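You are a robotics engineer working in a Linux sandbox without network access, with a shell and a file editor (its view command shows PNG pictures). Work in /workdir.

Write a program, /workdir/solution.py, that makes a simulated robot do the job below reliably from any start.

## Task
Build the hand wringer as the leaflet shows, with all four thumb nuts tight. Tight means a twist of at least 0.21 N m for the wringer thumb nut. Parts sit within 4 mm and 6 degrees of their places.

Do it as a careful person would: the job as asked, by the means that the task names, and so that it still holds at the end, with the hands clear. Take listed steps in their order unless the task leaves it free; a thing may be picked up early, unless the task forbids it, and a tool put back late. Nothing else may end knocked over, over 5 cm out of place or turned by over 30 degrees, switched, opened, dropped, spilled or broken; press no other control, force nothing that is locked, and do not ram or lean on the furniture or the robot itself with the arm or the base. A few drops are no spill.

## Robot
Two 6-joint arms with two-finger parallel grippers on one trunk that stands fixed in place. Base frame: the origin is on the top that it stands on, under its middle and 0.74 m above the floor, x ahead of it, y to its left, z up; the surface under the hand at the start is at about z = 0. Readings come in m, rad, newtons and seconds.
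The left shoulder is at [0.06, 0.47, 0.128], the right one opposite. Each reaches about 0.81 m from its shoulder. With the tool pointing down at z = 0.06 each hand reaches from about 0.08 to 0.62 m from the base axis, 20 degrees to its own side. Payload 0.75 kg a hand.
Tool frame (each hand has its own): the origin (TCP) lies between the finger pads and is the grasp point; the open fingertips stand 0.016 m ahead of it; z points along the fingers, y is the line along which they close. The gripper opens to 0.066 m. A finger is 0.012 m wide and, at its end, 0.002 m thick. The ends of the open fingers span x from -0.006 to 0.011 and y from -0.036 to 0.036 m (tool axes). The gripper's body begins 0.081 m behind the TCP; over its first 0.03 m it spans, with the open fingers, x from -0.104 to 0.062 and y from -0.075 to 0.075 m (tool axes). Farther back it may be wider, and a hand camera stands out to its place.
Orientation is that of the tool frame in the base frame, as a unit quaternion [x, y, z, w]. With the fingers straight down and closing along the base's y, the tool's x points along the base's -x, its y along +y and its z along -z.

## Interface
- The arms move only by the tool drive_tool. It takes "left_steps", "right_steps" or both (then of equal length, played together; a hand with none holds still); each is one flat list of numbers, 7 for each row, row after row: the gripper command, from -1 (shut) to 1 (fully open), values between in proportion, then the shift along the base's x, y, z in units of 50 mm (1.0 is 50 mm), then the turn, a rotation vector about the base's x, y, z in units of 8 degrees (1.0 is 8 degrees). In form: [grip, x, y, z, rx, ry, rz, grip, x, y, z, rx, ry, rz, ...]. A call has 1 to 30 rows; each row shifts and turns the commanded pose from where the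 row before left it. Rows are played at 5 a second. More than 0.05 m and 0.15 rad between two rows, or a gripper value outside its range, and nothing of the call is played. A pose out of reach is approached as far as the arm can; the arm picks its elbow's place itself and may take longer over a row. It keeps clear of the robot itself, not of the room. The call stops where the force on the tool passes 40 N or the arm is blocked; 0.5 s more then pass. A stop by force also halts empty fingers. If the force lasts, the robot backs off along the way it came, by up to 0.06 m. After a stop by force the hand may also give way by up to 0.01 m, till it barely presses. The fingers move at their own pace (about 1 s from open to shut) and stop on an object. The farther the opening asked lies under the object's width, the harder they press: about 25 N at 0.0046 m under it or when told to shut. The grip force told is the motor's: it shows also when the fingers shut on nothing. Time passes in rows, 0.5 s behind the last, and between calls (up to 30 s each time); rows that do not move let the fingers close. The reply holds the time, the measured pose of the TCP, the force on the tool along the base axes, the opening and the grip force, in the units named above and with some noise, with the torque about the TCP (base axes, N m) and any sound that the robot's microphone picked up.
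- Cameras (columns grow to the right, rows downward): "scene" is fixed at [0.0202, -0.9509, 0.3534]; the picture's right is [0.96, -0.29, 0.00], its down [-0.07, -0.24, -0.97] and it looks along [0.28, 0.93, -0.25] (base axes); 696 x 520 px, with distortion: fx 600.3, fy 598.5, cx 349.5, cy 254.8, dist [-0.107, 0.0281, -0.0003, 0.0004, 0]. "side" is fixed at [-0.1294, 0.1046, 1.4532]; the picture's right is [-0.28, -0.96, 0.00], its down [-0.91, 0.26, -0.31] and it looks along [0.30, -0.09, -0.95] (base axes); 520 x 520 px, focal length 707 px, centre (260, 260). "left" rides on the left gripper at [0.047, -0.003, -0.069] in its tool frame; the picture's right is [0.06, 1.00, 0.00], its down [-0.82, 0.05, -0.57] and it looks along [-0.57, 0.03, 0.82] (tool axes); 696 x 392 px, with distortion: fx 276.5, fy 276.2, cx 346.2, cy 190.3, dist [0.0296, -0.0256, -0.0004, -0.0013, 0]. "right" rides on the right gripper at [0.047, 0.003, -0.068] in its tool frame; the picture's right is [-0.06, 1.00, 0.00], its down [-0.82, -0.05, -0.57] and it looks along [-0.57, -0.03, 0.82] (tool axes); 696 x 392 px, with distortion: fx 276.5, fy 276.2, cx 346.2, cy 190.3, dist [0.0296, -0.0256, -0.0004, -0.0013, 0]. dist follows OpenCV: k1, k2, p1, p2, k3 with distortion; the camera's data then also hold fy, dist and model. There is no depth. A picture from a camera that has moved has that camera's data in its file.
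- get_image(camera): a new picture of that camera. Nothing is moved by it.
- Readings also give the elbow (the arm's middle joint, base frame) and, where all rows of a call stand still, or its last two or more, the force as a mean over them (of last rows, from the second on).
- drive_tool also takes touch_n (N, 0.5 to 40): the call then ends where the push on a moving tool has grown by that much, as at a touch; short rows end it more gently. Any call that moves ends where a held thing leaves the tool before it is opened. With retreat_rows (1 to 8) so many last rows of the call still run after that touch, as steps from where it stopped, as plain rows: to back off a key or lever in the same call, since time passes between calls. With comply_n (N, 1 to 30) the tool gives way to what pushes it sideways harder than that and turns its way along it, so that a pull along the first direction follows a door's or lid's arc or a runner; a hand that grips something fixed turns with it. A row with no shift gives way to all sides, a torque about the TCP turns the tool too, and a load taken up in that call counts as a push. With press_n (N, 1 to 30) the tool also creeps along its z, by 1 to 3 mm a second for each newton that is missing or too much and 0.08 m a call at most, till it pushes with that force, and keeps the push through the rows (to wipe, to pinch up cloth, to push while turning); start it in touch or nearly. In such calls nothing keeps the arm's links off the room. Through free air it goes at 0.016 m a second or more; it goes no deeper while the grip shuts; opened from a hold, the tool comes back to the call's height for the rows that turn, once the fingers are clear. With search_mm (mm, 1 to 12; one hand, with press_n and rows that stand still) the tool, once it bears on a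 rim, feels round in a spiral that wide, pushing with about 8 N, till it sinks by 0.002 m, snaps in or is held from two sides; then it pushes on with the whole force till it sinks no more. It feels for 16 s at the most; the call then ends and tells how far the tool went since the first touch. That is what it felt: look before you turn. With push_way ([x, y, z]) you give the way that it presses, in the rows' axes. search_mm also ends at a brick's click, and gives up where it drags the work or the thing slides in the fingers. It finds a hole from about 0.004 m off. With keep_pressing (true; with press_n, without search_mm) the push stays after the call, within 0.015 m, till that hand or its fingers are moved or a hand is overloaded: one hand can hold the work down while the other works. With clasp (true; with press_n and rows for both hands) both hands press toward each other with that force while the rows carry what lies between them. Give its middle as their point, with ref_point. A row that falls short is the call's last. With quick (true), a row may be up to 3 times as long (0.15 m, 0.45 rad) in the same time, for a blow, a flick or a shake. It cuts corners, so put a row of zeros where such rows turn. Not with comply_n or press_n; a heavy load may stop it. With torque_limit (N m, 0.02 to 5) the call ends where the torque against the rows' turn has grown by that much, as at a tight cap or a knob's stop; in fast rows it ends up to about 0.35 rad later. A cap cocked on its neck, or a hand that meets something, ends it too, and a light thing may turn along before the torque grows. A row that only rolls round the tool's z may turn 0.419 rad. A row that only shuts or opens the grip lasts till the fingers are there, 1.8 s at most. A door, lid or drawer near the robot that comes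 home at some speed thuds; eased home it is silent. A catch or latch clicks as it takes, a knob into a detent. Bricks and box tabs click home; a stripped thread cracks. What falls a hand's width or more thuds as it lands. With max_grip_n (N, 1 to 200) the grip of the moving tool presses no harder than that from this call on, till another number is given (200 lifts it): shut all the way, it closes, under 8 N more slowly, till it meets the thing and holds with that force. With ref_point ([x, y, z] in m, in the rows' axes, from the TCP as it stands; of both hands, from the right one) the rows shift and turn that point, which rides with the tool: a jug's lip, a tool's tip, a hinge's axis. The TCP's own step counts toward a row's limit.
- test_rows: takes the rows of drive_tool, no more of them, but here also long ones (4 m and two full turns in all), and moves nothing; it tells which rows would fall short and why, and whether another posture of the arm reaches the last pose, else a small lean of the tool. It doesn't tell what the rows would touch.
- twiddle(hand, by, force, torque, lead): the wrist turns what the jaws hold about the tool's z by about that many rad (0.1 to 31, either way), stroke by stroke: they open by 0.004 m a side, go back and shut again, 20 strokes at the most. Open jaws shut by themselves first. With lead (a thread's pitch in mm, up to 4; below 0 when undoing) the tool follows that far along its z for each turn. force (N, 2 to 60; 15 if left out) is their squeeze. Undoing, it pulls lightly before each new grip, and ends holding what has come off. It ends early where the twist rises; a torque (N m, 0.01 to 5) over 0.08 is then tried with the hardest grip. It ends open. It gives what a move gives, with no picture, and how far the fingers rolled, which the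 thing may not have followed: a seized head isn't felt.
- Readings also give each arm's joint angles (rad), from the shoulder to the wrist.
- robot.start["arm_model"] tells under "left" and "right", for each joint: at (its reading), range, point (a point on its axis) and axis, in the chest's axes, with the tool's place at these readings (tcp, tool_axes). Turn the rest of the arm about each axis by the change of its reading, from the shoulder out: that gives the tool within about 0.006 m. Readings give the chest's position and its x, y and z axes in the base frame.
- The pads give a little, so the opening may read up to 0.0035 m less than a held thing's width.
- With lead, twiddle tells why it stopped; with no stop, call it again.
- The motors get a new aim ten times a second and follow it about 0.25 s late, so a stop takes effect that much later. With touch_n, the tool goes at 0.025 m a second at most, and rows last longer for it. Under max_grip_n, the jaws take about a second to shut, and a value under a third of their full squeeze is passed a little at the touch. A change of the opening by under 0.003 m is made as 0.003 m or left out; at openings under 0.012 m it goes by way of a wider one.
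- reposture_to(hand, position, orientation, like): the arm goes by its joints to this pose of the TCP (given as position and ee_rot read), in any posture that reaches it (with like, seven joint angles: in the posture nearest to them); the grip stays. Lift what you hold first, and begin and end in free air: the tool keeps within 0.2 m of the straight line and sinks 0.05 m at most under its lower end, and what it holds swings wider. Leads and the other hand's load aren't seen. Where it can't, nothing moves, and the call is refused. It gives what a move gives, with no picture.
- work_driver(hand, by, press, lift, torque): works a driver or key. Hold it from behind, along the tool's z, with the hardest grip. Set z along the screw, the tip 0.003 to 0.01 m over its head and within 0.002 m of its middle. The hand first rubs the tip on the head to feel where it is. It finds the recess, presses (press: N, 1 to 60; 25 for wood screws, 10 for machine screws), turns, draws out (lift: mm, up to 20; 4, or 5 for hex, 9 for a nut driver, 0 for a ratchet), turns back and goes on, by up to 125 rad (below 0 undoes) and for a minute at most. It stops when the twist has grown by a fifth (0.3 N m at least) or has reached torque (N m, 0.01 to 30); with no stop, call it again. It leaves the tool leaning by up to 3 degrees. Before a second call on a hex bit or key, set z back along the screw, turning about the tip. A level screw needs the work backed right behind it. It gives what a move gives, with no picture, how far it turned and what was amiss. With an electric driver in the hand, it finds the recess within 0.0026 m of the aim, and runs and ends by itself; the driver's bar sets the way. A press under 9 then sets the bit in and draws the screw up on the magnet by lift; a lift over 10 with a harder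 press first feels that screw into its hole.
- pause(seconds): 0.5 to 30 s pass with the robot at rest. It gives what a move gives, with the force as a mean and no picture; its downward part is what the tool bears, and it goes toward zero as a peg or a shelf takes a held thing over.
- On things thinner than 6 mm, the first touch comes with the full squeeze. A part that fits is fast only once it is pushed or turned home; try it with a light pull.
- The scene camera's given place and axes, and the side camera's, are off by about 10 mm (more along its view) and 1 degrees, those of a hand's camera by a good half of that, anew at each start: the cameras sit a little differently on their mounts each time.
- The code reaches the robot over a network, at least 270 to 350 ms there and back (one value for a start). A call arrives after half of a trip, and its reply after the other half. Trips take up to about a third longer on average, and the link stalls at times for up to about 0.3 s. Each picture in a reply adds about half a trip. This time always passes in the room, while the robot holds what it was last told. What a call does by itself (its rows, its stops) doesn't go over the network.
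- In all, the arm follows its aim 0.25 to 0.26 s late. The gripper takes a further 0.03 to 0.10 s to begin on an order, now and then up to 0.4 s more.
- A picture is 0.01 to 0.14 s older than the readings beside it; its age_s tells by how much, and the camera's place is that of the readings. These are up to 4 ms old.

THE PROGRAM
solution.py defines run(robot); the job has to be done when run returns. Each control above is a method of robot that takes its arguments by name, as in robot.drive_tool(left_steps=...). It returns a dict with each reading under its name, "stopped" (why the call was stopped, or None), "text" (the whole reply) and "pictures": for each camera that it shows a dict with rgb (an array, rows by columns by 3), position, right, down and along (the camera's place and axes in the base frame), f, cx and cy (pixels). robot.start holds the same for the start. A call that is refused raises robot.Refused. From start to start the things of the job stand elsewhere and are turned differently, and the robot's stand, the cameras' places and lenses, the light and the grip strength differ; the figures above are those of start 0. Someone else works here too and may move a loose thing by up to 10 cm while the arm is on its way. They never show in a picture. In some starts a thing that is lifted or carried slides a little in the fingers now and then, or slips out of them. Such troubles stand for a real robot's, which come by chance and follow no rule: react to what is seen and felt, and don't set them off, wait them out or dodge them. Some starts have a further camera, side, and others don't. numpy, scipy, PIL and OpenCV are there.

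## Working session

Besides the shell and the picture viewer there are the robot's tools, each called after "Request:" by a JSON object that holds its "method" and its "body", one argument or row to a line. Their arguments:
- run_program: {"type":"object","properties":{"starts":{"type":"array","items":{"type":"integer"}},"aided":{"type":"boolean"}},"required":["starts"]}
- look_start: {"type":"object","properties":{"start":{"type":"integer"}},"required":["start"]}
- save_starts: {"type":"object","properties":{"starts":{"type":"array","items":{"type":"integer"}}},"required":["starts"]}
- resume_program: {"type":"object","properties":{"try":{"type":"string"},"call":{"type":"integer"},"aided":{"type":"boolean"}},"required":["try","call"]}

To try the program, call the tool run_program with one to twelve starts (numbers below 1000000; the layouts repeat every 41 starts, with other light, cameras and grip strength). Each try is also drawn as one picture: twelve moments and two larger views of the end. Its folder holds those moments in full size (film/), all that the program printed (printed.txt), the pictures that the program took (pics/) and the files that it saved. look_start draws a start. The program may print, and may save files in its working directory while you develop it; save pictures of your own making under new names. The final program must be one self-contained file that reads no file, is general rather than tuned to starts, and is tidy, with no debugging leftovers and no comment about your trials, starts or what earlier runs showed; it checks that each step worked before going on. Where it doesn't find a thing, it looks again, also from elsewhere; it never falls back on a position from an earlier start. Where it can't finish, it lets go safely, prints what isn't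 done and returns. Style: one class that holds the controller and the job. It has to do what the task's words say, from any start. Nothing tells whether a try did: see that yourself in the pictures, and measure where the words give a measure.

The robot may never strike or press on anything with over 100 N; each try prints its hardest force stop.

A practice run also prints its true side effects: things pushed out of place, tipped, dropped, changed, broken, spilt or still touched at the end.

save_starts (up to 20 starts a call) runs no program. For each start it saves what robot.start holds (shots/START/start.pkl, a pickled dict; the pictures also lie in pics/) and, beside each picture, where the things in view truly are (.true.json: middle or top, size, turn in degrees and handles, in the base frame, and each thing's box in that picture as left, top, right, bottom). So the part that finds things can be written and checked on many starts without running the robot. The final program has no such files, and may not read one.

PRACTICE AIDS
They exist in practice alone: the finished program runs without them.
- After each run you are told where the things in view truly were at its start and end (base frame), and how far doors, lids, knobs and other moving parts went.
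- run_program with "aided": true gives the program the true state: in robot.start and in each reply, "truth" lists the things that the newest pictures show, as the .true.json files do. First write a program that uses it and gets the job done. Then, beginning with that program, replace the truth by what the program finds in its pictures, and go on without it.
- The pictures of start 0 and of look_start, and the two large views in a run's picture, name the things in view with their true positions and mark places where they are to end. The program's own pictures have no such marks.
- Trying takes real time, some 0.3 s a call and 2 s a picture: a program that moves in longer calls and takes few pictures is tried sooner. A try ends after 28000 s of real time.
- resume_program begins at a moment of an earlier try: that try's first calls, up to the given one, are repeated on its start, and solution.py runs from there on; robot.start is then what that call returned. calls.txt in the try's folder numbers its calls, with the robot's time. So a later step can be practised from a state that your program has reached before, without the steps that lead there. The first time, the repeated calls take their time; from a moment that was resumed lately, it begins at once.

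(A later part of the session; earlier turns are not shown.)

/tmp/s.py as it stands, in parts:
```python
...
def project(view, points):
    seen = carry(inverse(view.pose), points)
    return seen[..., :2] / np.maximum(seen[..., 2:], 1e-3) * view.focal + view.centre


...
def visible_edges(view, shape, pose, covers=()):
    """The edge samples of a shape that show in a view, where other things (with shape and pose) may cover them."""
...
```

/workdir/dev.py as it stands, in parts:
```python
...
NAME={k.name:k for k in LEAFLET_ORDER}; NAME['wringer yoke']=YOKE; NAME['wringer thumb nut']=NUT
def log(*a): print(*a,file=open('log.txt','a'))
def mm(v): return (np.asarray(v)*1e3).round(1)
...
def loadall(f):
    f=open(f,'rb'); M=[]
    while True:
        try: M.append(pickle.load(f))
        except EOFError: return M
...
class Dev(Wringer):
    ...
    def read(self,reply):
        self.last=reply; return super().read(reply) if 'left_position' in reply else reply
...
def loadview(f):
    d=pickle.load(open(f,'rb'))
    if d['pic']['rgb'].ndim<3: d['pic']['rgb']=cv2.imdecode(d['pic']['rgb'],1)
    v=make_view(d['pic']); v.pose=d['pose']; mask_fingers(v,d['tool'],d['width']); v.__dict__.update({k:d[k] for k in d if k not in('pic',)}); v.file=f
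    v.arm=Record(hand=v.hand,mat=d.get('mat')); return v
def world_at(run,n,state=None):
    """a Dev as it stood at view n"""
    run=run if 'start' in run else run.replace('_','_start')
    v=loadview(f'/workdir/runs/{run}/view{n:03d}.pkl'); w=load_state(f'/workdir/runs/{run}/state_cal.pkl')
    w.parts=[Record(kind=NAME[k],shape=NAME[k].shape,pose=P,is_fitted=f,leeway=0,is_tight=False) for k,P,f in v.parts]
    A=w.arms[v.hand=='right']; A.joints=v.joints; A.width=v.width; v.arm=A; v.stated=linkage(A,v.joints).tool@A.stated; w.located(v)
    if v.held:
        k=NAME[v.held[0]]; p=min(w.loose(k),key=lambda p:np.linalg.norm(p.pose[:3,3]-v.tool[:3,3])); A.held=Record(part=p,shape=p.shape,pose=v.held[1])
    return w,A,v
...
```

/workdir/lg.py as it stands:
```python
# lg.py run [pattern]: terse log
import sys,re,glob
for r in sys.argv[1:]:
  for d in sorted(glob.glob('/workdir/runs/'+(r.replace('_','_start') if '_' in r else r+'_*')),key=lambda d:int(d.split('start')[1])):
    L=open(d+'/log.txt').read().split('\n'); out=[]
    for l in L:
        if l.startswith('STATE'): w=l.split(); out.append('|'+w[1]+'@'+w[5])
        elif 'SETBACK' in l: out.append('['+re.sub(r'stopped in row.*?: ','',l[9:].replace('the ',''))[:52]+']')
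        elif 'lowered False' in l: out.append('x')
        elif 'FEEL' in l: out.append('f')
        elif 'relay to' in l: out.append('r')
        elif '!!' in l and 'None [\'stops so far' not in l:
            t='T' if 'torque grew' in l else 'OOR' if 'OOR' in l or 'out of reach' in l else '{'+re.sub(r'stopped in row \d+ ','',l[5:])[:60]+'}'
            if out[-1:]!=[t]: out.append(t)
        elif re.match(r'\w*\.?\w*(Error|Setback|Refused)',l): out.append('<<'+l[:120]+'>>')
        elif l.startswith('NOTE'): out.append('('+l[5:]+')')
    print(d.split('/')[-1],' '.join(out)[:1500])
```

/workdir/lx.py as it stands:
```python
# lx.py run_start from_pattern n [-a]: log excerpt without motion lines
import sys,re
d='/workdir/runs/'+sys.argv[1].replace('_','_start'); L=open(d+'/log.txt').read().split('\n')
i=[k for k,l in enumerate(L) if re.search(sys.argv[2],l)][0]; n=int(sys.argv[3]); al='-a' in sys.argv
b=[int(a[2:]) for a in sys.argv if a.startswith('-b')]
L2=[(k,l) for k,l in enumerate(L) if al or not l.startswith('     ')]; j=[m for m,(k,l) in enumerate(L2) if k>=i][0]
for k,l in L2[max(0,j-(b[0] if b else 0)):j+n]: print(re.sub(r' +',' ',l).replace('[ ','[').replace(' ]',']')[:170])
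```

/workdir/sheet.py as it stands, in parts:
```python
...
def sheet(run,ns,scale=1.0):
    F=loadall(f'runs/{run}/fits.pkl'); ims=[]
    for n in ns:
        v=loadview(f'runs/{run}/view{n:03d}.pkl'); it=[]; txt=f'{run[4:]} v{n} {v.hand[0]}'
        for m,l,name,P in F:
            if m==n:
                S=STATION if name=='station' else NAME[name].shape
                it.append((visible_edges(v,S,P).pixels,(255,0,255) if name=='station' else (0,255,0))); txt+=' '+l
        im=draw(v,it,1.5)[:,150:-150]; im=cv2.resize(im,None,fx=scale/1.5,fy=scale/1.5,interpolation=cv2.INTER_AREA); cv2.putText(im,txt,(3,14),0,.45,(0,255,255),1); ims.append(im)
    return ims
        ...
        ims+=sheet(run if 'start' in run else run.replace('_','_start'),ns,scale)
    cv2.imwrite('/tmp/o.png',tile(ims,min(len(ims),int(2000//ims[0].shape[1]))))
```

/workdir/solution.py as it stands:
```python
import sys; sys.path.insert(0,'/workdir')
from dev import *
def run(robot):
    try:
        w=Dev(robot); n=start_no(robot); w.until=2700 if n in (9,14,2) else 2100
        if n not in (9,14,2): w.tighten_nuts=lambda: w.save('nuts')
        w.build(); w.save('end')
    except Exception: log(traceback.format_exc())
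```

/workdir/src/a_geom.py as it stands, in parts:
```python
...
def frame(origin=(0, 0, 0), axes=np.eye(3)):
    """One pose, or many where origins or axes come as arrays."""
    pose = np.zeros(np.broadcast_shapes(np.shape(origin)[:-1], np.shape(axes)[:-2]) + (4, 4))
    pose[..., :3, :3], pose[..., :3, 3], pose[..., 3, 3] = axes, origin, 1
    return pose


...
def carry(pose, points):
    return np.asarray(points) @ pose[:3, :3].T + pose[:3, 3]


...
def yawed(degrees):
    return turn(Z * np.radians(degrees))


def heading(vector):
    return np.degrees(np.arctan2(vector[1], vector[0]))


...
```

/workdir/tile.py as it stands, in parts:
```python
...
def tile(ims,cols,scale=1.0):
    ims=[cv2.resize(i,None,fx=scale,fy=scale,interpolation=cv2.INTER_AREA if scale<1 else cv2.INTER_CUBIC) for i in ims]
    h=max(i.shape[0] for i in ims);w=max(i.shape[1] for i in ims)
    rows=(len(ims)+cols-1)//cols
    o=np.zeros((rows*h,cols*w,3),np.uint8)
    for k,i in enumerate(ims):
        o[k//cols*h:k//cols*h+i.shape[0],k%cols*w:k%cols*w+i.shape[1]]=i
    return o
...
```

```bash
cd /workdir && cat > w1.py <<'E'
# true aim error for buffers and nuts
from dev import *
import sys,glob
for d in sorted(glob.glob('runs/%s_start*'%sys.argv[1])):
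    F=loadall(d+'/fits.pkl'); L=open(d+'/log.txt').read().split('\n')
    for n,l,name,P in F:
        if l!='aim': continue
        H=[f for f in F if f[0]==n and f[1].startswith('held')][-1]
        if H[2] not in sys.argv[2:]: continue
        v=loadview(f'{d}/view{n:03d}.pkl'); kind=NAME[H[2]]
        tb=sorted([t for t in v.truth if 'block' in t['name'] and t['centre'][2]>.07],key=lambda t:t['centre'][1])
        if len(tb)<2 or tb[-1]['centre'][1]-tb[0]['centre'][1]<.15: continue
        lo=np.mean([t['centre'] for t in tb if t['centre'][1]<tb[0]['centre'][1]+.05],0); hi=np.mean([t['centre'] for t in tb if t['centre'][1]>tb[0]['centre'][1]+.05],0)
        B=frame(((lo+hi)/2*(1,1,0)+MAT_TOP*Z),yawed(heading(hi-lo)-90))
        k=np.argmin([np.linalg.norm(carry(P,(x*MM,y*MM,.17))[:2]-H[3][:2,3]) for x,y in ROD_PLACES])
        idx=[i for i,x in enumerate(L) if x.startswith('  aim v%d '%n)][0]
        nf=sum(1 for nm,_,f in v.parts if nm==kind.name and f); k=nf
        rod=np.r_[ROD_PLACES[k],ROD_TOP]*MM
        Tr=carry(B,rod)-carry(P,rod)
        c=carry(H[3],(kind.shape.low+kind.shape.high)/2); T=[t for t in v.truth if NAME.get(t['name']) is kind]; t=min(T,key=lambda t:np.linalg.norm(np.array(t['centre'])-c)); Tb=np.array(t['centre'])-c
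        res=[x for x in L[idx:idx+120] if x.startswith('  entered') or x.startswith('  lowered')][:2]
        e=Tb-Tr
        print(d[10:].ljust(8),'v%d'%n,v.hand[0],k,'lean',L[idx].split('lean')[1].split()[0],H[1][5:],'Tb',mm(Tb),'Tr',mm(Tr),'err',mm(e),'|%.1f|'%(1e3*np.linalg.norm(e[:2])),' '.join(re.sub(r' +',' ',r.split(']')[0][2:]).replace('entered ','').replace('lowered ','') for r in res),res and res[0].split()[-1])
E
sed -i 's/import sys,glob/import sys,glob,re/' w1.py; python w1.py 018 'rubber buffer' | sed 's/  */ /g'
```

```text
tart13 v74 l 0 lean 15 0.70 Tb [-0.3 -0.2 0.5] Tr [-0.1 0. -1. ] err [-0.2 -0.2 1.5] |0.3| False [-0.7 1.5 6.6 False [-0.7 1.5 46.2 5
tart13 v75 l 0 lean 16 0.67 Tb [-0.1 -0.7 1.7] Tr [-0.2 -0. -1. ] err [ 0.1 -0.6 2.8] |0.6| True [ 0.5 -0.4 2.2 True [0.6 0.2 0.6 5
tart13 v82 l 1 lean 23 0.68 Tb [-0.1 -1.2 0.9] Tr [ 1. -0.3 -3.2] err [-1.1 -0.9 4.1] |1.4| True [ 0.6 0.6 -0.2 True [ 0.3 -0.3 -0.1 2
tart13 v94 r 2 lean 22 0.72 Tb [ 0.5 -1.3 1.9] Tr [ 0.8 -1.2 -0.5] err [-0.3 -0.1 2.4] |0.3| True [-0.1 -0.2 2.1 True [ 0.9 -0. 0.9 2
tart13 v100 r 3 lean 38 0.71 Tb [ 0.5 -1.5 1.9] Tr [ 1.2 -1.3 0.6] err [-0.7 -0.1 1.3] |0.7| True [-1.2 1.6 1.9 True [ 0.2 -0.6 1.7 2
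tart14 v82 l 0 lean 15 0.77 Tb [1.1 0.1 2.3] Tr [1.2 1.3 0. ] err [-0.1 -1.2 2.3] |1.2| True [0.1 0.6 2.1 True [ 0.4 0.3 -0.5 2
tart14 v88 l 1 lean 15 0.77 Tb [0.5 0.3 1.4] Tr [1.6 0.8 0. ] err [-1.1 -0.5 1.4] |1.2| True [ 0.1 -0.1 3.4 True [0.3 0.3 0.1 2
tart14 v94 r 2 lean 16 0.79 Tb [ 3.4 -0.1 0.3] Tr [ 3.9 0.4 -0.5] err [-0.5 -0.4 0.8] |0.7| False [-0.3 0.7 7.6 False [-0.3 0.7 47.2 5
tart14 v95 r 2 lean 16 0.81 Tb [3. 0.9 0.7] Tr [ 4. 0.3 -0.3] err [-1. 0.5 1.1] |1.1| True [0.1 0.5 0.4 True [ 0.9 -0.7 1.2 2
tart14 v101 r 3 lean 23 0.78 Tb [3.4 0.6 1.3] Tr [4. 0.2 0.2] err [-0.6 0.4 1.1] |0.7| True [0.5 0.6 1.8 True [ 0.6 -0. 0.9 2
tart18 v335 r 0 lean 45 0.77 Tb [-5.5 4.5 1.9] Tr [-4.7 5.3 0.5] err [-0.8 -0.8 1.4] |1.1| True [-0.6 0.1 3.9 True [-0.3 0.6 -1.2 2
tart18 v341 r 1 lean 45 0.77 Tb [-6.2 4. 1.3] Tr [-4.9 4.5 2.2] err [-1.3 -0.5 -0.8] |1.4| True [-0.8 0. 2. False [-0.4 0.3 3.5 2
tart18 v344 r 1 lean 44 0.91 Tb [-6.4 4.6 -1.3] Tr [-5. 4.3 0.2] err [-1.4 0.3 -1.5] |1.4| True [-0.8 0.9 -1.7 True [0. 0.7 0.6 2
tart19 v82 r 0 lean 45 0.79 Tb [-0.1 -6.4 2.2] Tr [ 0.1 -5.2 -0. ] err [-0.2 -1.2 2.3] |1.2| False [-2.2 3.1 8. False [-2.2 3.1 47.6 5
tart19 v83 r 0 lean 46 0.85 Tb [-0.2 -6.3 0.4] Tr [-0.1 -4.9 -0.2] err [-0.1 -1.4 0.6] |1.4| True [-0.2 0.1 0.4 True [-0.1 0.2 -0.3 2
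tart19 v89 r 1 lean 45 0.80 Tb [ 0.8 -6.1 2.6] Tr [ 0.9 -4.7 -0.3] err [-0.1 -1.5 2.9] |1.5| True [-0.4 0.4 1.1 True [-0.2 -0.2 0. 2
tart19 v95 r 2 lean 15 0.76 Tb [-1.8 -5.3 1.4] Tr [-1.5 -6. -0.3] err [-0.2 0.7 1.7] |0.7| True [-0.1 0.5 0.2 True [ 0.1 -0.1 -1.1 2
tart19 v106 r 3 lean 8 0.83 Tb [-1.3 -5.1 1.2] Tr [-2.2 -5. 1. ] err [ 0.9 -0.1 0.2] |0.9| True [-1. -0.2 -1.3 True [0.4 0.1 0.7 4
tart2 v98 l 0 lean 38 0.77 Tb [-7.2 1.4 1. ] Tr [-7.5 0.9 -2.2] err [0.3 0.5 3.1] |0.5| True [0.2 0.2 6. True [2.4 2.2 4.5 2
tart2 v101 l 0 lean 26 0.30 Tb [ 5.6 20.2 38.8] Tr [-7.8 0.4 -0.2] err [13.4 19.9 38.9] |24.0| True [2.4 2.2 4.5 True [1.3 0.8 4.4 3
tart2 v107 l 0 lean 45 0.71 Tb [-6.3 1.9 2.2] Tr [-8.1 0.3 -1.3] err [1.8 1.7 3.5] |2.5| True [2.4 2.2 4.5 True [1.3 0.8 4.4 3
tart2 v110 l 0 lean 46 0.27 Tb [-6.4 1.1 1.4] Tr [-8.6 0.4 -1.3] err [2.3 0.7 2.7] |2.4| True [1.3 0.8 4.4 True [ 6.9 10.1 1.5 2
tart2 v120 l 0 lean 44 0.70 Tb [-7.5 1. -0.6] Tr [-7.8 0.5 -2. ] err [0.4 0.5 1.4] |0.6| True [3. 1.4 4.7 3
tart21 v74 l 0 lean 23 0.71 Tb [-5.3 9.9 0.2] Tr [-6.7 9.1 0.5] err [ 1.4 0.9 -0.3] |1.7| True [-0.3 -0.7 5.3 True [-0.3 -1.7 1.5 2
tart21 v78 l 0 lean 22 0.82 Tb [-5.7 9.8 0.2] Tr [-6.7 8.8 0.2] err [1. 1.1 0. ] |1.5| True [-1.5 -2.7 3.5 True [-1.4 -3.8 -7.6 4
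tart21 v88 l 1 lean 1 0.67 Tb [-5.4 7.7 1.8] Tr [-5.5 8.3 1.5] err [ 0.1 -0.6 0.3] |0.6| True [-0.5 0.7 4.2 True [ 0.9 -0.3 2.5 7
tart21 v91 l 1 lean 11 0.64 Tb [-5.5 8.2 0.9] Tr [-5.1 8.4 1.8] err [-0.4 -0.2 -0.9] |0.5| True [ 0.9 -0.3 2.5 False [ 4.2 -0.9 18.8 5
tart21 v94 l 1 lean 40 0.68 Tb [-14.9 9.2 19.9] Tr [-6.5 6.9 1. ] err [-8.4 2.3 18.9] |8.7| True [-1.8 -0.3 0.5 False [ 4.2 -0. 23.4 2
tart21 v125 l 1 lean 1 0.70 Tb [-5.7 8.1 1.9] Tr [-5.9 8.1 2. ] err [ 0.2 0. -0.1] |0.2| True [-0.4 0.4 6. True [-0.5 -0.2 3.2 2
tart21 v131 r 2 lean 41 0.66 Tb [-2.3 7.7 -0.1] Tr [-2.1 7.9 0.4] err [-0.2 -0.2 -0.5] |0.3| True [ 0.1 0.2 -0.2 True [-0.4 0.8 1.8 2
tart21 v134 r 2 lean 39 0.65 Tb [-3. 8. -0.3] Tr [-2. 7.7 0.5] err [-1.1 0.3 -0.8] |1.1| True [-0.4 0.8 1.8 True [ 0.1 0.4 -1.6 2
tart21 v137 r 2 lean 37 0.62 Tb [-2.6 7.4 -0.2] Tr [-1.7 8. 0.6] err [-0.9 -0.6 -0.8] |1.1| True [ 0.1 0.4 -1.6 True [-2.7 0.7 5.5 2
tart21 v144 r 2 lean 48 0.69 Tb [-1.5 7.6 -0.5] Tr [-1.9 8.3 0.5] err [ 0.4 -0.7 -1. ] |0.7| True [-2.7 0.7 5.5 False [-2.1 1.7 8.8 2
tart21 v147 r 2 lean 54 0.56 Tb [0.7 7.7 1. ] Tr [-2.7 8.9 1.1] err [ 3.4 -1.2 -0.1] |3.6| False [-2.1 1.7 8.8 False [-2.1 1.7 48.4 6
tart21 v149 r 2 lean 60 0.61 Tb [-2.7 8.6 0.2] Tr [-2.6 8.8 0.5] err [-0.1 -0.2 -0.3] |0.2| []
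tart25 v103 l 0 lean 30 0.82 Tb [-3.3 8.1 0.7] Tr [-0.7 8.4 1.7] err [-2.6 -0.3 -1. ] |2.6| True [ 0.7 -0.1 3.1 False [ 1.9 -0.5 4.1 2
tart25 v106 l 0 lean 30 0.87 Tb [-2.7 8.6 -1.7] Tr [-1.3 8.6 0.9] err [-1.3 0.1 -2.6] |1.4| True [ 0.8 -0.1 2.3 True [ 1. -0.2 2.5 2
tart25 v112 r 1 lean 31 0.74 Tb [-5.3 6.4 0.9] Tr [-3.1 6.6 0.2] err [-2.2 -0.2 0.7] |2.2| True [-0.1 0.6 2.3 True [ 1.8 0.2 -0.6 2
tart25 v118 r 2 lean 7 0.66 Tb [-1. 6.6 1.4] Tr [-1. 7. -0.5] err [-0. -0.4 1.9] |0.4| True [-0.3 1. 2.2 True [ 0.6 0.3 -0.4 2
tart25 v124 r 3 lean 40 0.61 Tb [ 0.7 6. -0.8] Tr [0.1 6. 0. ] err [ 0.6 0. -0.8] |0.6| True [-0.5 0.2 -0.5 True [-1.5 0.1 1.6 2
tart35 v91 l 0 lean 15 0.70 Tb [ 0.2 -0.5 1. ] Tr [ 1. -1.1 -0.1] err [-0.8 0.6 1.1] |1.0| True [0.6 0.7 2.8 True [ 0.3 -0.2 -0. 2
tart35 v97 l 1 lean 30 0.75 Tb [-0.5 -1.6 1.8] Tr [ 0.1 -1.7 -0.8] err [-0.5 0.1 2.6] |0.6| True [-0.7 0.5 2.9 True [ 0. -0.2 -0.7 2
tart35 v103 r 2 lean 23 0.73 Tb [-0.6 -1.7 1.9] Tr [-1.5 -2.7 -0.9] err [0.9 1. 2.8] |1.4| True [-0. -0.1 0.3 True [0. 0.9 2.4 2
tart35 v109 r 3 lean 16 0.73 Tb [-0.5 -1.2 2.2] Tr [-1.6 -2.5 2.1] err [1.1 1.3 0.1] |1.7| False [-0.6 0.9 9.7 False [-0.6 0.9 49.3 5
tart35 v110 r 3 lean 17 0.74 Tb [-0.6 -1.3 1.2] Tr [-1.4 -2.4 2.3] err [ 0.8 1.1 -1.2] |1.4| True [-0.1 0. 0.8 True [-0.6 -0.5 -1. 2
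tart4 v79 l 0 lean 22 0.78 Tb [-1.4 4.9 0.6] Tr [-0.8 5.7 -1.2] err [-0.6 -0.7 1.8] |0.9| True [0.1 0.6 2.5 False [-0.3 -0.6 4.5 2
tart4 v82 l 0 lean 23 0.83 Tb [-1.7 5. -0. ] Tr [-0.8 5.9 -1. ] err [-0.9 -0.9 0.9] |1.3| True [-0.1 0.9 1.3 False [-0.2 -0.5 3.7 2
tart4 v85 l 0 lean 23 0.85 Tb [-2. 4.9 -0.4] Tr [-0.9 6.1 -1.2] err [-1. -1.3 0.7] |1.6| False [-1.4 1.3 9.2 False [-1.4 1.3 48.8 5
tart4 v90 r 0 lean 36 0.82 Tb [-2.4 2.5 2.6] Tr [-1.3 4.6 0.4] err [-1.1 -2.1 2.2] |2.4| True [-0. 0.3 1.2 True [ 1.1 -0.6 0.1 2
tart4 v96 r 1 lean 30 0.72 Tb [-2.4 2.9 2.4] Tr [-1.4 4.2 -0.7] err [-1. -1.4 3.1] |1.7| True [-0.3 -0.2 1.8 True [ 1.5 0.5 -1.7 6
tart4 v102 r 2 lean 8 0.74 Tb [-0. 3.6 1.6] Tr [0.6 3.9 0.2] err [-0.7 -0.3 1.4] |0.7| True [-0.7 0.8 0.8 True [0.5 0.6 0.8 2
tart4 v120 r 3 lean 2 0.72 Tb [-1.7 3.1 3.1] Tr [1.3 3.9 0.1] err [-3. -0.7 3. ] |3.1| True [ 0.8 0.8 -0.2 True [ 0.9 0.3 -2.3 3
tart5 v82 l 0 lean 15 0.74 Tb [-1.5 1.5 1.1] Tr [-1.7 2.2 -0.8] err [ 0.1 -0.7 2. ] |0.7| True [-0.3 -0.1 -0.6 True [ 0.2 -0.4 -1.7 2
tart5 v88 l 1 lean 23 0.72 Tb [-1.6 1.6 1. ] Tr [-1.6 1.6 0.9] err [0. 0. 0.1] |0.0| True [ 0.9 -0.1 1.5 True [ 1. -0.5 -0.2 2
tart5 v94 r 2 lean 15 0.79 Tb [-1.2 0.9 1. ] Tr [-0.8 1. -0.7] err [-0.3 -0.1 1.7] |0.3| True [0.1 0.4 0.4 True [ 0.2 -0.3 -1.7 2
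tart5 v100 r 3 lean 1 0.68 Tb [-1.2 0.8 1.2] Tr [ 0.5 0.6 -0. ] err [-1.7 0.2 1.3] |1.8| True [-0. -0.4 2.3 True [ 1.1 0.1 -0.9 2
tart7 v96 l 0 lean 23 0.72 Tb [ 1.8 0.4 -0.6] Tr [ 2.3 0.4 -0. ] err [-0.5 -0. -0.5] |0.5| True [0.2 0.9 1.2 True [ 0.6 0.9 -0.4 2
tart7 v102 r 1 lean 47 0.52 Tb [1. 1.3 0.6] Tr [2.6 2. 0.4] err [-1.5 -0.8 0.2] |1.7| True [-2.5 -3.1 5.4 True [ 1.6 2.3 -0.3 3
tart7 v108 r 2 lean 27 0.56 Tb [ 6.2 1.8 -3.7] Tr [2.3 1.2 0.9] err [ 3.9 0.6 -4.6] |4.0| True [14.8 2.2 -1.5 3
tart7 v137 l 2 lean 50 0.51 Tb [ 4. -2.3 -0.1] Tr [1.2 1.4 0.5] err [ 2.8 -3.7 -0.6] |4.7| True [-0.2 -0.8 0.6 True [ 0.5 0.4 -0.4 4
tart7 v147 r 2 lean 15 0.80 Tb [1.7 1.7 1.6] Tr [0.9 0.8 0.2] err [0.8 0.9 1.3] |1.2| True [-0.2 -0.8 0.6 True [ 0.5 0.4 -0.4 4
tart7 v159 r 3 lean 8 0.72 Tb [2.6 1.6 1. ] Tr [1.3 1. 0.9] err [1.2 0.6 0.1] |1.4| True [-0.6 -0.3 2. True [-0.2 0.9 -0.8 2
tart9 v73 l 0 lean 15 0.74 Tb [1.1 0.2 0.6] Tr [ 0.6 0.5 -0.3] err [ 0.5 -0.3 0.9] |0.6| True [-1. 0.7 4.1 True [ 0.1 -0.4 -1.6 6
tart9 v88 l 1 lean 1 0.66 Tb [0.4 1. 1.8] Tr [0.9 0.1 0.9] err [-0.5 0.9 0.9] |1.0| True [-0.2 0. 0.3 True [ 0.4 0. -0.7 2
tart9 v94 r 2 lean 23 0.73 Tb [0.7 1.1 1.6] Tr [ 0.9 0.1 -0.1] err [-0.2 1. 1.7] |1.0| True [-0. 0.6 2.2 True [ 0.4 0.7 -0.2 2
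tart9 v100 r 3 lean 16 0.78 Tb [0.8 1.3 0.8] Tr [ 0.8 -0. -0.6] err [-0.1 1.3 1.4] |1.3| True [-0.7 0.3 2. True [-0.4 0.6 -1.5 2
```

```bash
cd /workdir && for s in 2 21 4 9 13 7; do echo "== $s"; awk '/STATE rubber0/{p=1} /STATE yoke0/{p=0} p' runs/018_start$s/log.txt | grep -A4 'open 0.0' | grep -E 'open 0.0|grip v' | sed 's/  */ /g' | cut -c1-110 | head -8; done; python lx.py 018_21 'STATE rubber0' 75
```

```text
== 2
 l open 0.0 -> w16.5 f4.5
 grip v97l 0.75 share 0.94 [-0.8 0.3 2.6] [ 0.3 -0.2 0.2] T[-11.2 1.8 3.3] t0
 l open 0.0 -> w10.8 f5.1
 l open 0.0 -> w16.7 f3.4
 grip v106l 0.75 share 0.87 [-1.4 0.5 2.6] [ 0. -0.6 0. ] T[-11.6 2.4 3.6] t0
 l open 0.0 -> w7.8 f9.0
 l open 0.0 -> w15.5 f4.3
 grip v119l 0.72 share 0.72 [0.3 0.2 0.4] [ 0.2 -0.9 0.2] T[-8.5 -1.2 0.4] t90
== 21
 l open 0.0 -> w16.5 f5.2
 grip v73l 0.78 share 0.95 [-0.2 0.2 0.2] [-0.2 -0.4 -0.1] T[-2.2 6.8 0.6] t1
 l open 0.0 -> w16.5 f6.8
 grip v78l 0.82 share 0.95 [ 0. 0.1 -0.5] [-0.6 -1.5 -0.2] T[-5.7 9.8 0.2] t1
 r open 0.0 -> w16.8 f4.6
 grip v83r 0.70 share 0.72 [-0.3 -0.2 -0. ] [-0.2 1.1 0. ] T[1.4 5.1 0.6] t1
 l open 0.0 -> w15.5 f4.9
 grip v87l 0.69 share 0.68 [-1.2 0.1 1.9] [-0.3 1.2 -0. ] T[-3.8 4.1 2.5] t1
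== 4
 l open 0.0 -> w15.8 f3.6
 grip v78l 0.83 share 0.93 [-0.1 0.4 -0.1] [0.2 0. 0.1] T[-0.5 2.4 0.9] t0
 l open 0.0 -> w16.5 f5.6
 r open 0.0 -> w16.5 f4.1
 grip v89r 0.79 share 0.95 [-0.5 -0.3 -0.1] [0. 0.7 0. ] T[3.6 3.3 0.6] t0
 r open 0.0 -> w16.2 f3.8
 grip v95r 0.79 share 0.93 [-0.8 -0.3 -0.2] [0.4 0.1 0.2] T[3.5 0.6 0.7] t1
 r open 0.0 -> w15.8 f3.5
== 9
 l open 0.0 -> w15.9 f3.6
 grip v72l 0.74 share 0.83 [0.2 0.4 0.5] [0.3 0.4 0.1] T[2.2 1. 0. ] t1
 r open 0.0 -> w15.3 f5.1
 grip v78r 0.70 share 0.68 [-0.5 -0.4 2.3] [-0. 1.6 -0. ] T[-0. -0.5 3.1] t1
 l open 0.0 -> w15.6 f4.1
 grip v87l 0.66 share 0.68 [-0.5 0.5 1.2] [ 0.5 -0.6 -0. ] T[1. 1.2 1.4] t1
 r open 0.0 -> w15.9 f6.0
 grip v93r 0.78 share 0.92 [-0.2 -0.2 0.1] [-0.1 -0.3 -0. ] T[1.8 1.2 0.1] t0
== 13
 l open 0.0 -> w16.2 f3.7
 grip v73l 0.71 share 0.95 [0.2 0.9 0.1] [ 0.6 -0.1 0.2] T[-0.7 -1.6 0.4] t0
 l open 0.0 -> w16.2 f5.0
 grip v81l 0.66 share 0.95 [ 0.2 0.8 -0. ] [-0. -0.3 -0. ] T[-0.1 -0.8 0. ] t1
 r open 0.0 -> w0.0 f0.0
 r open 0.0 -> w0.0 f0.1
 r open 0.0 -> w15.1 f5.7
 grip v93r 0.70 share 0.91 [-0.6 0. -0.3] [-0.3 0.2 -0.1] T[ 1.3 -1.4 -0.1] t1
== 7
 l open 0.0 -> w16.2 f2.7
 grip v95l 0.76 share 0.94 [-0.4 0.3 0.1] [0.4 0.1 0.2] T[2.2 0.2 0.5] t1
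 r open 0.0 -> w15.6 f3.4
 grip v101r 0.41 share 0.74 [0.2 0.1 0.1] [-0.3 0.7 0.3] T[ 4.2 -1.7 0.6] t90
 r open 0.0 -> w16.1 f4.8
 grip v107r 0.56 share 0.80 [10.6 -0.1 -4.5] [ 0. -17.9 -0. ] T[ 1.6 7. -1.8] t58
 r open 0.0 -> w0.7 f0.1
 r open 0.0 -> w15.5 f4.9
STATE rubber0 call 252 t 593 cpu 63
 plan rubber buffer left cost 1.05 [253.6 -126. 18.5] up [0. 0. 1.] lean 22 w18 cpu 0.4
 examine v72 rubber buffer True 0.97 [0.3 -0.3 0.3] [-0. 0. -0.]
 grip v73l 0.78 share 0.95 [-0.2 0.2 0.2] [-0.2 -0.4 -0.1] T[-2.2 6.8 0.6] t1
 grip v74l 0.71 share 0.95 [-0.1 0. 0.1] [0. -0.2 0.] T[-5.3 9.9 0.2] t1
 aim v74 [-0.1 -0.8 -0.5] [0.1 -0. -0.1] lean 23 off [-0.5 -1. -0.6]
 entry [0. 0.1 -0.7] [-0.1 0. 0.2]
 grip v75l 0.87 share 0.82 [0.9 -0.1 -0.9] [-0.4 2.2 -0.2] T[-5.4 9.4 -0.2] t1
 entered True [-0.3 -0.7 5.3] [-2.4 0.6 0.] calls 2
 grip v76l 0.74 share 0.59 [0.9 -0.1 -2.2] [1.3 0.8 0.5] T[-5.4 9.4 -0.7] t0
 lowered True [-0.3 -1.7 1.5] [-1.6 -1.1 -0.2]
 inplace v77 False 0.48 share 0.62 [-0.2 -0.2 -0.3] [-0. 0.1 0.] T[-5.8 6.9 0.2] t0
NOTE notinplace
 grip v78l 0.82 share 0.95 [0. 0.1 -0.5] [-0.6 -1.5 -0.2] T[-5.7 9.8 0.2] t1
 aim v78 [-0.2 -0.5 -0.2] [-0. -0.1 -0.] lean 22 off [-0.1 -1.1 0.5]
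 entry [-0.3 0.2 -0.1] [0. 0. 0.1]
 grip v79l 0.80 share 0.77 [0.5 0. -0.7] [-0. -5.4 -0.] T[-5.2 10.2 0.3] t5
 entered True [-1.5 -2.7 3.5] [4.9 -1.5 -0.2] calls 4
 grip v80l 0.57 share 0.43 [-2.4 0.3 8.2] [0.1 -1.9 0.] T[-4.4 11.3 15.] t0
 lowered True [-1.4 -3.8 -7.6] [1.4 0.1 -0.4]
 inplace v81 True 0.85 share 0.27 [-0.1 -0.1 1.1] [0. -0. 0.] T[-6.8 7.9 0.2] t0
STATE rubber1 call 299 t 692 cpu 66
 plan rubber buffer right cost 3.59 [264.1 -264. 18.7] up [0. -0. 1.] lean 0 w18 cpu 2.4
 examine v82 rubber buffer True 1.00 [0.9 -0.3 -0.] [-0. 0. -0.]
 grip v83r 0.70 share 0.72 [-0.3 -0.2 -0.] [-0.2 1.1 0.] T[1.4 5.1 0.6] t1
 relay to [236.5 -13.6 18.8] up [0. 0. 1.] lean 1
 grip v84r 0.72 share 0.82 [0. -0.1 0.] [0.2 0.2 -0.] T[-3.5 4.1 1.1] t1
 examine v85 rubber buffer True 0.93 [-0. -0.5 -0.1] [0.1 0. -0.]
 plan rubber buffer left cost 0.58 [236.3 -13.9 18.7] up [-0. 0. 1.] lean 0 w18 cpu 0.7
 examine v86 rubber buffer True 0.96 [-0.1 0.9 0.] [0. -0. -0.]
 grip v87l 0.69 share 0.68 [-1.2 0.1 1.9] [-0.3 1.2 -0.] T[-3.8 4.1 2.5] t1
 grip v88l 0.67 share 0.68 same T[-5.4 7.7 1.8] t1
 aim v88 [-0.5 -0.8 -1.5] [-0.4 -0.2 0.] lean 1 off [16.6 0.1 0.8]
 entry [0.2 0.3 0.5] [-0.3 0.1 -0.]
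 grip v89l 0.72 share 0.71 [1.1 -0. -6.5] [-0.8 1.3 0.] T[-5. 7.4 0.1] t0
 grip v90l 0.68 share 0.71 [-1.1 -0.2 -2.9] [-0.9 8.8 -0.1] T[-4.1 7.3 -0.1] t8
 entered True [-0.5 0.7 4.2] [0.9 8.6 0.] calls 7
 !! #338 stopped in row 5 (left hand): the held thing left the tool; the commanded pose is now the measured one []
 SETBACK the left arm was stopped: stopped in row 5 (left hand): the held thing left the tool; the commanded pose is now the measured one
 grip v91l 0.64 share 0.65 [0.3 -0.4 -4.5] [-0.2 -0.8 0.1] T[-5.5 8.2 0.9] t2
 aim v91 [-0.9 -1. -1.8] [-0.3 -0.2 0.] lean 11 off [-0.3 -0.4 21.8]
 entry [0.2 0. -0.7] [0.4 0.1 0.1]
 grip v92l 0.59 share 0.67 [-2.9 0. -5.2] [-1.8 28.4 -0.7] T[-4.2 7.2 -0.2] t27
 grip v93l 0.35 share 0.65 [-0.2 -0.2 -0.1] [-0.1 0.3 0.1] T[0.9 8.4 3.9] t39
 entered True [0.9 -0.3 2.5] [-0.4 -0.2 -0.1] calls 5
 FEEL [1.9 -0.8 7.7] [-0.5 -1.2 -0.2] -> [2.4 -0.6 7.9] [-0.5 -0.9 -0.]
 FEEL [4.1 -1.1 21.8] [-1.1 -2.3 -0.3] -> [4.2 -0.9 21.8] [-1.4 -2.3 -0.5]
 lowered False [4.2 -0.9 18.8] [-1.4 -2.3 -0.5]
 grip v94l 0.68 share 0.62 [-9.3 0. 1.] [0. 0.2 -0.] T[-14.9 9.2 19.9] t6
 aim v94 [0.7 -0.1 -1.] [-0. 0.1 -0.1] lean 40 off [21. -25.6 24.7]
 entry [-0.1 -0.3 -0.4] [0.3 0. -0.1]
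 grip v95l 0.79 share 0.59 [1.4 -0.3 -1.3] [1. -0.4 -0.8] T[-13.6 9.2 20.] t6
 entered True [-1.8 -0.3 0.5] [-1.7 -0.3 0.4] calls 2
 FEEL [2.2 -0.4 12.3] [-0.7 -1.5 -0.2] -> [4.2 -0. 12.2] [-1.2 -1.5 0.2]
 lowered False [4.2 -0. 23.4] [-1.2 -1.5 0.2]
 SETBACK the rubber buffer does not go into its place
 examine v96 rubber buffer False 0.12 [0. 0. 0.] [0. 0. 0.]
 !! #376 None ['heard: thud']
NOTE base [0.0.0.][0.0.0.]
 found thumb nut [459.8 -256.2 16.4] up [-0. 0. 1.]
 examine v113 thumb nut False 0.06 [0. 0. 0.] [0. 0. 0.]
 found thumb nut [187.8 -180.7 16.4] up [-0. 0. 1.]
 examine v118 rubber buffer True 0.82 [-1.4 2.3 0.1] [3. 3.7 3.9]
 found rubber buffer [351.5 146.7 17.9] up [1. -0. -0.08]
 plan rubber buffer right cost 3.59 [231.5 -365.3 18.7] up [-0. 0. 1.] lean 0 w18 cpu 2.5
 examine v119 rubber buffer True 1.01 [0.4 -1. -0.] [-0. 0. 0.]
 grip v120r 0.62 share 0.69 [-0.4 0.1 -0.2] [0.5 0.5 0.] T[4.3 3.9 0.] t0
 relay to [236.5 -13.6 18.8] up [0. 0. 1.] lean 1
 grip v121r 0.69 share 0.69 [-0. -0.2 0.] [0.6 0.3 0.] T[-3.9 4.6 0.2] t1
 examine v122 rubber buffer True 0.93 [-0.3 -0.4 -0.1] [-0. 0.1 -0.]
 plan rubber buffer left cost 0.58 [236.6 -13.7 18.7] up [-0. 0. 1.] lean 0 w18 cpu 0.8
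 examine v123 rubber buffer True 0.91 [0.1 1. 0.1] [0. -0. -0.]
 grip v124l 0.70 share 0.71 [-1.2 0. 1.8] [-0.7 1. 0.] T[-4. 4.1 2.3] t0
 grip v125l 0.70 share 0.70 [-0.1 0.1 0.1] [-0.1 0.1 0.] T[-5.7 8.1 1.9] t2
 aim v125 [0.2 -1.2 -2.] [-0.2 0.2 0.] lean 1 off [11.8 -11.3 3.7]
```

```bash
cd /workdir && cat > zoom.py <<'E'
# zoom.py half scale run:views ... : crops round the fitted thing, raw and with fit
from dev import *
import sys
half,sc=int(sys.argv[1]),float(sys.argv[2]); ims=[]
for a in sys.argv[3:]:
    run,l=a.split(':'); run=run.replace('_','_start'); F=loadall(f'runs/{run}/fits.pkl'); ns=[]
    for p in l.split(','): ns+=list(range(int(p.split('-')[0]),int(p.split('-')[-1])+1))
    for n in ns:
        v=loadview(f'runs/{run}/view{n:03d}.pkl'); fs=[f for f in F if f[0]==n]; f0=([f for f in fs if f[2]!='station']+[None])[0]
        c=project(v,f0[3][:3,3] if f0 else carry(v.tool,PAD)).round().astype(int)
        M=np.array([[sc,0,-(c[0]-half)*sc],[0,sc,-(c[1]-half)*sc]],float)
        im=cv2.warpAffine(np.clip(v.rgb,0,255).astype(np.uint8)[...,::-1],M,(int(2*half*sc),)*2,flags=cv2.INTER_CUBIC)
        for m,lab,name,P in fs:
            S=STATION if name=='station' else NAME[name].shape
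            for p in visible_edges(v,S,P).pixels: cv2.circle(im,tuple((M@np.r_[p,1]).round().astype(int)),1,(255,0,255) if name=='station' else (0,255,0),-1)
        cv2.putText(im,f'{run[9:]} v{n}{v.hand[0]} '+' '.join(f[1] for f in fs),(3,14),0,.45,(0,255,255),1); ims.append(im)
cv2.imwrite('/tmp/o.png',tile(ims,min(len(ims),int(2000//ims[0].shape[1]))))
E
python zoom.py 60 3.3 018_2:97-99,107,108 018_21:74,75,88-90
```

```text
(no output)
```

View /tmp/o.png

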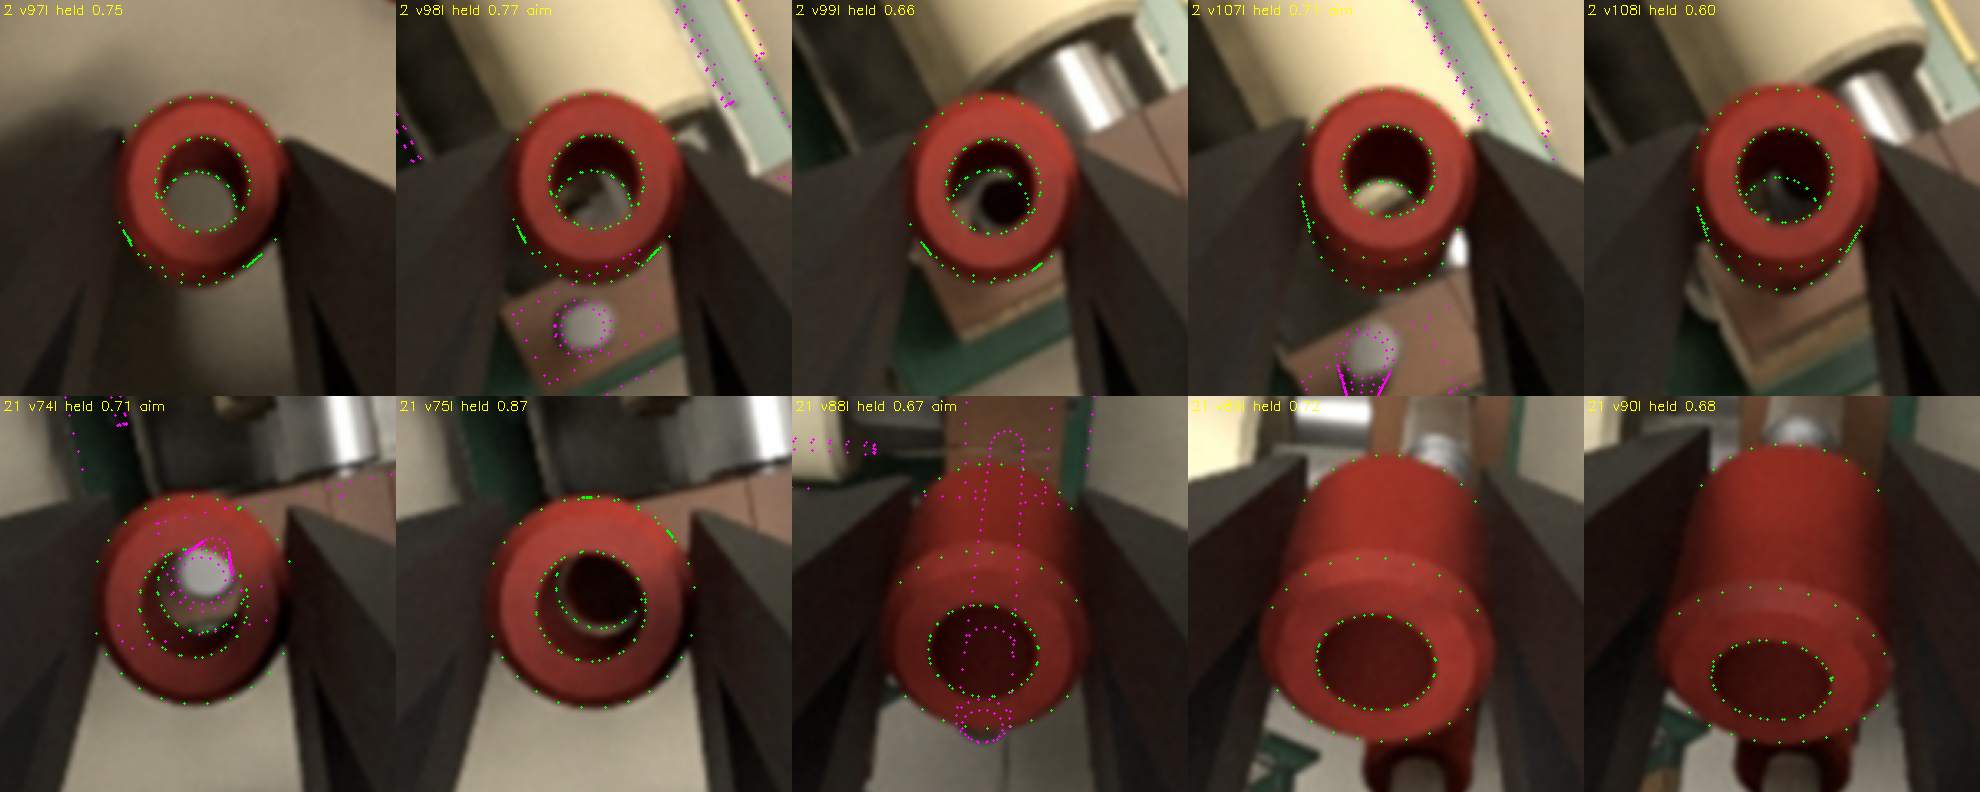

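```bash
cd /workdir && ls runs | cut -c1-3 | uniq -c | tr '\n' ' '; ls old; for r in 008 009 010 011 012 013 014 015 016 017; do echo == $r; for d in runs/${r}_*; do [ -f $d/log.txt ] && awk '/plan rubber/{p=1} /plan (thumb|yoke|short|tall)/{p=0} p' $d/log.txt | grep 'open 0.0' | sed 's/.*-> //' ; done | tr '\n' ',' | cut -c1-500; echo; done; grep -n "squeeze" src_015/*.py | head
```

```text
      1 003       1 004      12 005       4 006       3 007       2 008       2 009      10 010       4 011       4 012       6 013      12 015      12 016       1 017      12 018 dev.py
dimfit.py
mounts.pkl
t1.py
t10.py
t2.py
t3.py
t4.py
t5.py
t6.py
t7.py
t8.py
== 008

== 009

== 010

== 011

== 012

== 013

== 014

== 015
w14.3 f11.9,w13.9 f11.5,w13.9 f10.3,w14.3 f10.1,w13.9 f11.5,w15.0 f11.1,w14.7 f9.8,w14.7 f9.6,w14.5 f9.4,w15.3 f9.1,w15.5 f9.7,w14.5 f10.0,w14.7 f10.2,w14.5 f9.5,w14.9 f10.9,w14.5 f10.4,w14.5 f11.5,w14.5 f10.4,w14.2 f11.3,w16.2 f11.9,w16.2 f12.0,w15.3 f9.9,w14.4 f10.2,w14.4 f9.5,w14.4 f9.8,w14.7 f9.3,w16.2 f11.6,w15.0 f9.3,

== 016
w16.3 f5.6,w16.7 f4.0,w0.0 f5.7,w16.7 f4.4,w15.8 f5.6,w16.9 f3.9,w15.8 f3.5,w16.6 f4.0,w15.6 f4.7,w16.3 f4.5,w17.0 f3.3,w16.7 f4.3,w15.5 f4.7,w7.9 f14.6,w0.0 f18.3,w16.5 f5.3,w15.5 f4.7,w15.5 f4.1,w15.5 f5.5,w16.6 f5.1,w16.6 f5.3,w15.8 f3.3,w15.1 f6.0,w15.1 f4.5,w15.8 f3.7,w15.5 f4.3,w16.3 f3.0,w15.4 f5.5,w15.8 f4.0,w15.8 f4.1,w16.4 f4.8,w14.0 f4.8,w0.0 f26.0,w15.2 f5.6,w7.6 f27.3,w0.0 f18.1,w15.6 f5.7,w16.0 f4.7,w8.0 f22.1,w7.2 f20.7,w0.0 f26.0,w16.5 f3.3,w15.8 f4.8,w16.2 f4.1,w16.5 f3.4,w16.6 

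== 017

src_015/h_parts.py:75:def make_kind(name, shape, colour, symmetries, grasps, places, way_in, squeeze=200, rests=(Z,), leans=(), mass=0.03,
src_015/h_parts.py:82:    return Record(name=name, shape=shape, colour=colour, symmetries=symmetries, grasps=grasps, squeeze=squeeze, mass=mass,
src_015/h_parts.py:130:    [(x, y, 126.8) for x, y in ROD_PLACES], over_rods(116.8), squeeze=12.0, rests=(Z, X), leans=(unit(X + 1.5 * Z),))
src_015/y_job.py:336:        self.set_opening(arm, 0, max_grip_n=part.kind.squeeze)
src_015/y_job.py:452:                self.set_opening(arm, 0, max_grip_n=part.kind.squeeze)
```

```bash
cd /workdir && ls runs/015_start0 | head -20; python lg.py 015 | sed 's/.*|rubber0/rubber0/' | sed 's/|yoke0.*//' | cut -c1-420; echo; python lg.py 016 | sed 's/.*|rubber0/rubber0/' | sed 's/|yoke0.*//' | cut -c1-420
```

```text
calls.txt
film.png
fits.pkl
log.txt
printed.txt
solution.py
state_cal.pkl
state_drip0.pkl
state_drive0.pkl
state_pressure0.pkl
state_rubber0.pkl
state_rubber1.pkl
state_short0.pkl
state_short1.pkl
state_tall0.pkl
state_tall1.pkl
view001.pkl
view002.pkl
view003.pkl
view004.pkl
rubber0@868 x x x x [rubber buffer does not go into its place] r r |rubber1@1219 f x f <<RuntimeError: time up>>
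015_start1 |cal@53 |drip0@161 |drive0@255 [there is no free way for right arm] [there is no free way for right arm] [there is no free way for right arm] [drive roller is not in fingers as it should be] <<vis.Setback: the drive roller is not in the fingers as it should be>> <<RuntimeError: too many setbacks>>
015_start2 |cal@48 |drip0@170 (aside tall) [a straight way is out of left arm's reach] |drive0@281 {#107 (left hand): the held thing left the tool; the commande} [left arm was stopped: held thing left tool; commande] |tall0@400 r {#164 (right hand): the held thing left the tool; the command} [right arm was stopped: held thing left tool; command] r f x |tall1@572 [no hand can get at a tall bearing block] [no hand can 
015_start3 |cal@55 |drip0@161 |drive0@248 x |tall0@358 r f |tall1@470 |pressure0@540 [pressure roller is not in fingers as it should be] [pressure roller is not in fingers as it should be] [pressure roller is not in fingers as it should be] [pressure roller is not in fingers as it should be] <<vis.Setback: the pressure roller is not in the fingers as it should be>> <<RuntimeError: too many setbacks>>
015_start5 |cal@53 |drip0@213 [drip pan cannot be put anywhere with this grip] |drive0@373 [there is no free way for right arm] [there is no free way for right arm] [there is no free way for right arm] [there is no free way for right arm] <<vis.Setback: there is no free way for the right arm>> <<RuntimeError: too many setbacks>>
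rubber0@976 [rubber buffer lies otherwise than it seemed] [rubber buffer is no longer where it was] r |rubber1@1130 [a straight way is out of right arm's reach] [a straight way is out of right arm's reach] {#518 (right hand): the force on the tool passed its limit at} [right arm was stopped: force on tool passed its limi] <<RuntimeError: time up>>
015_start8 |cal@48 |thumb0@140 <<RuntimeError: nut done>>
rubber0@796 x |rubber1@888 x x f x f |rubber2@1011 x x [a straight way is out of right arm's reach] x x x x [rubber buffer does not go into its place] f |rubber3@1285 <<RuntimeError: time up>>
rubber0@872 r [a straight way is out of left arm's reach] x |rubber1@1036 f x x x x [rubber buffer does not go into its place] x x x x [rubber buffer does not go into its place] <<RuntimeError: time up>>
015_start23 |cal@48 |thumb0@125 {#87 (right hand): the held thing left the tool; the commande} <<RuntimeError: nut done>>
015_start49 |cal@51 |thumb0@125 [thumb nut is no longer where it was] <<RuntimeError: nut done>>
015_start64 |cal@53 |thumb0@155 {#56 (right hand): the held thing left the tool; the commande} [right arm was stopped: held thing left tool; command] <<RuntimeError: nut done>>

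rubber0@744 OOR f [right arm was stopped: it fell short of its way] (base [0.0.0.][0.0.0.]) [rubber buffer is no longer where it was] OOR f {#356 (right hand): the held thing left the tool []} [right arm was stopped: held thing left tool; command] {#357 (right hand): the held thing left the tool []} [right arm was stopped: held thing left tool; command] (base [0.0.0.][0.0.0.]) OOR f x OOR f x OOR [rubber buffer has s
rubber0@916 f |rubber1@976 |rubber2@1034 |rubber3@1093 
016_start2 |cal@44 |drip0@158 (aside tall) [tall bearing block lies otherwise than it seemed] (aside tall) [no hand can get at a tall bearing block] (aside tall) [no hand can get at a tall bearing block] (aside tall) [no hand can get at a tall bearing block] (aside tall) [no hand can get at a tall bearing block] <<RuntimeError: too many setbacks>>
rubber0@834 f |rubber1@909 f |rubber2@976 f |rubber3@1042 f 
rubber0@1032 f f {#415 None ['heard: thud']} (notinplace) [rubber buffer is not in fingers as it should be] [rubber buffer is no longer where it was] f (notinplace) {#478 (left hand): the held thing left the tool []} [left arm was stopped: held thing left tool; commande] (base [0.0.0.][0.0.0.]) [there is no free way for left arm] |rubber1@1448 f x f f {#600 None ['heard: thud']} (notinplace) [right arm was stopped: i
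rubber0@716 |rubber1@767 f |rubber2@825 |rubber3@872 
rubber0@689 |rubber1@745 r f f f |rubber2@855 f |rubber3@911 f 
rubber0@646 {#283 None ['heard: thud']} (notinplace) {#289 (left hand): the held thing left the tool []} [left arm was stopped: held thing left tool; commande] (base [-3.21.60.][0.0.1.5]) r |rubber1@942 r |rubber2@1031 |rubber3@1081 (makeroom rubber buffer) (aside yoke) r (makeroom rubber buffer) (aside yoke) [no hand can get at a yoke] (makeroom rubber buffer) (aside yoke) [no hand can get at a yoke] (makeroom rubbe
rubber0@834 |rubber1@893 f |rubber2@960 |rubber3@1007 f 
rubber0@716 f f x f f f f (notinplace) {#312 (left hand): the held thing left the tool []} [left arm was stopped: held thing left tool; commande] (base [0.0.0.][0.0.0.]) f f {#444 None ['heard: thud']} |rubber1@1141 |rubber2@1212 f |rubber3@1285 (makeroom rubber buffer) (aside yoke) r (makeroom rubber buffer) (aside yoke) [no hand can get at a yoke] (makeroom rubber buffer) (aside yoke) [no hand can get at a yoke] (m
rubber0@666 f |rubber1@723 f |rubber2@771 f |rubber3@825 f f 
rubber0@875 f f {#377 (left hand): the held thing left the tool []} [left arm was stopped: held thing left tool; commande] |rubber1@977 (base [0.0.0.][0.0.0.]) f |rubber2@1042 |rubber3@1094 f 
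```

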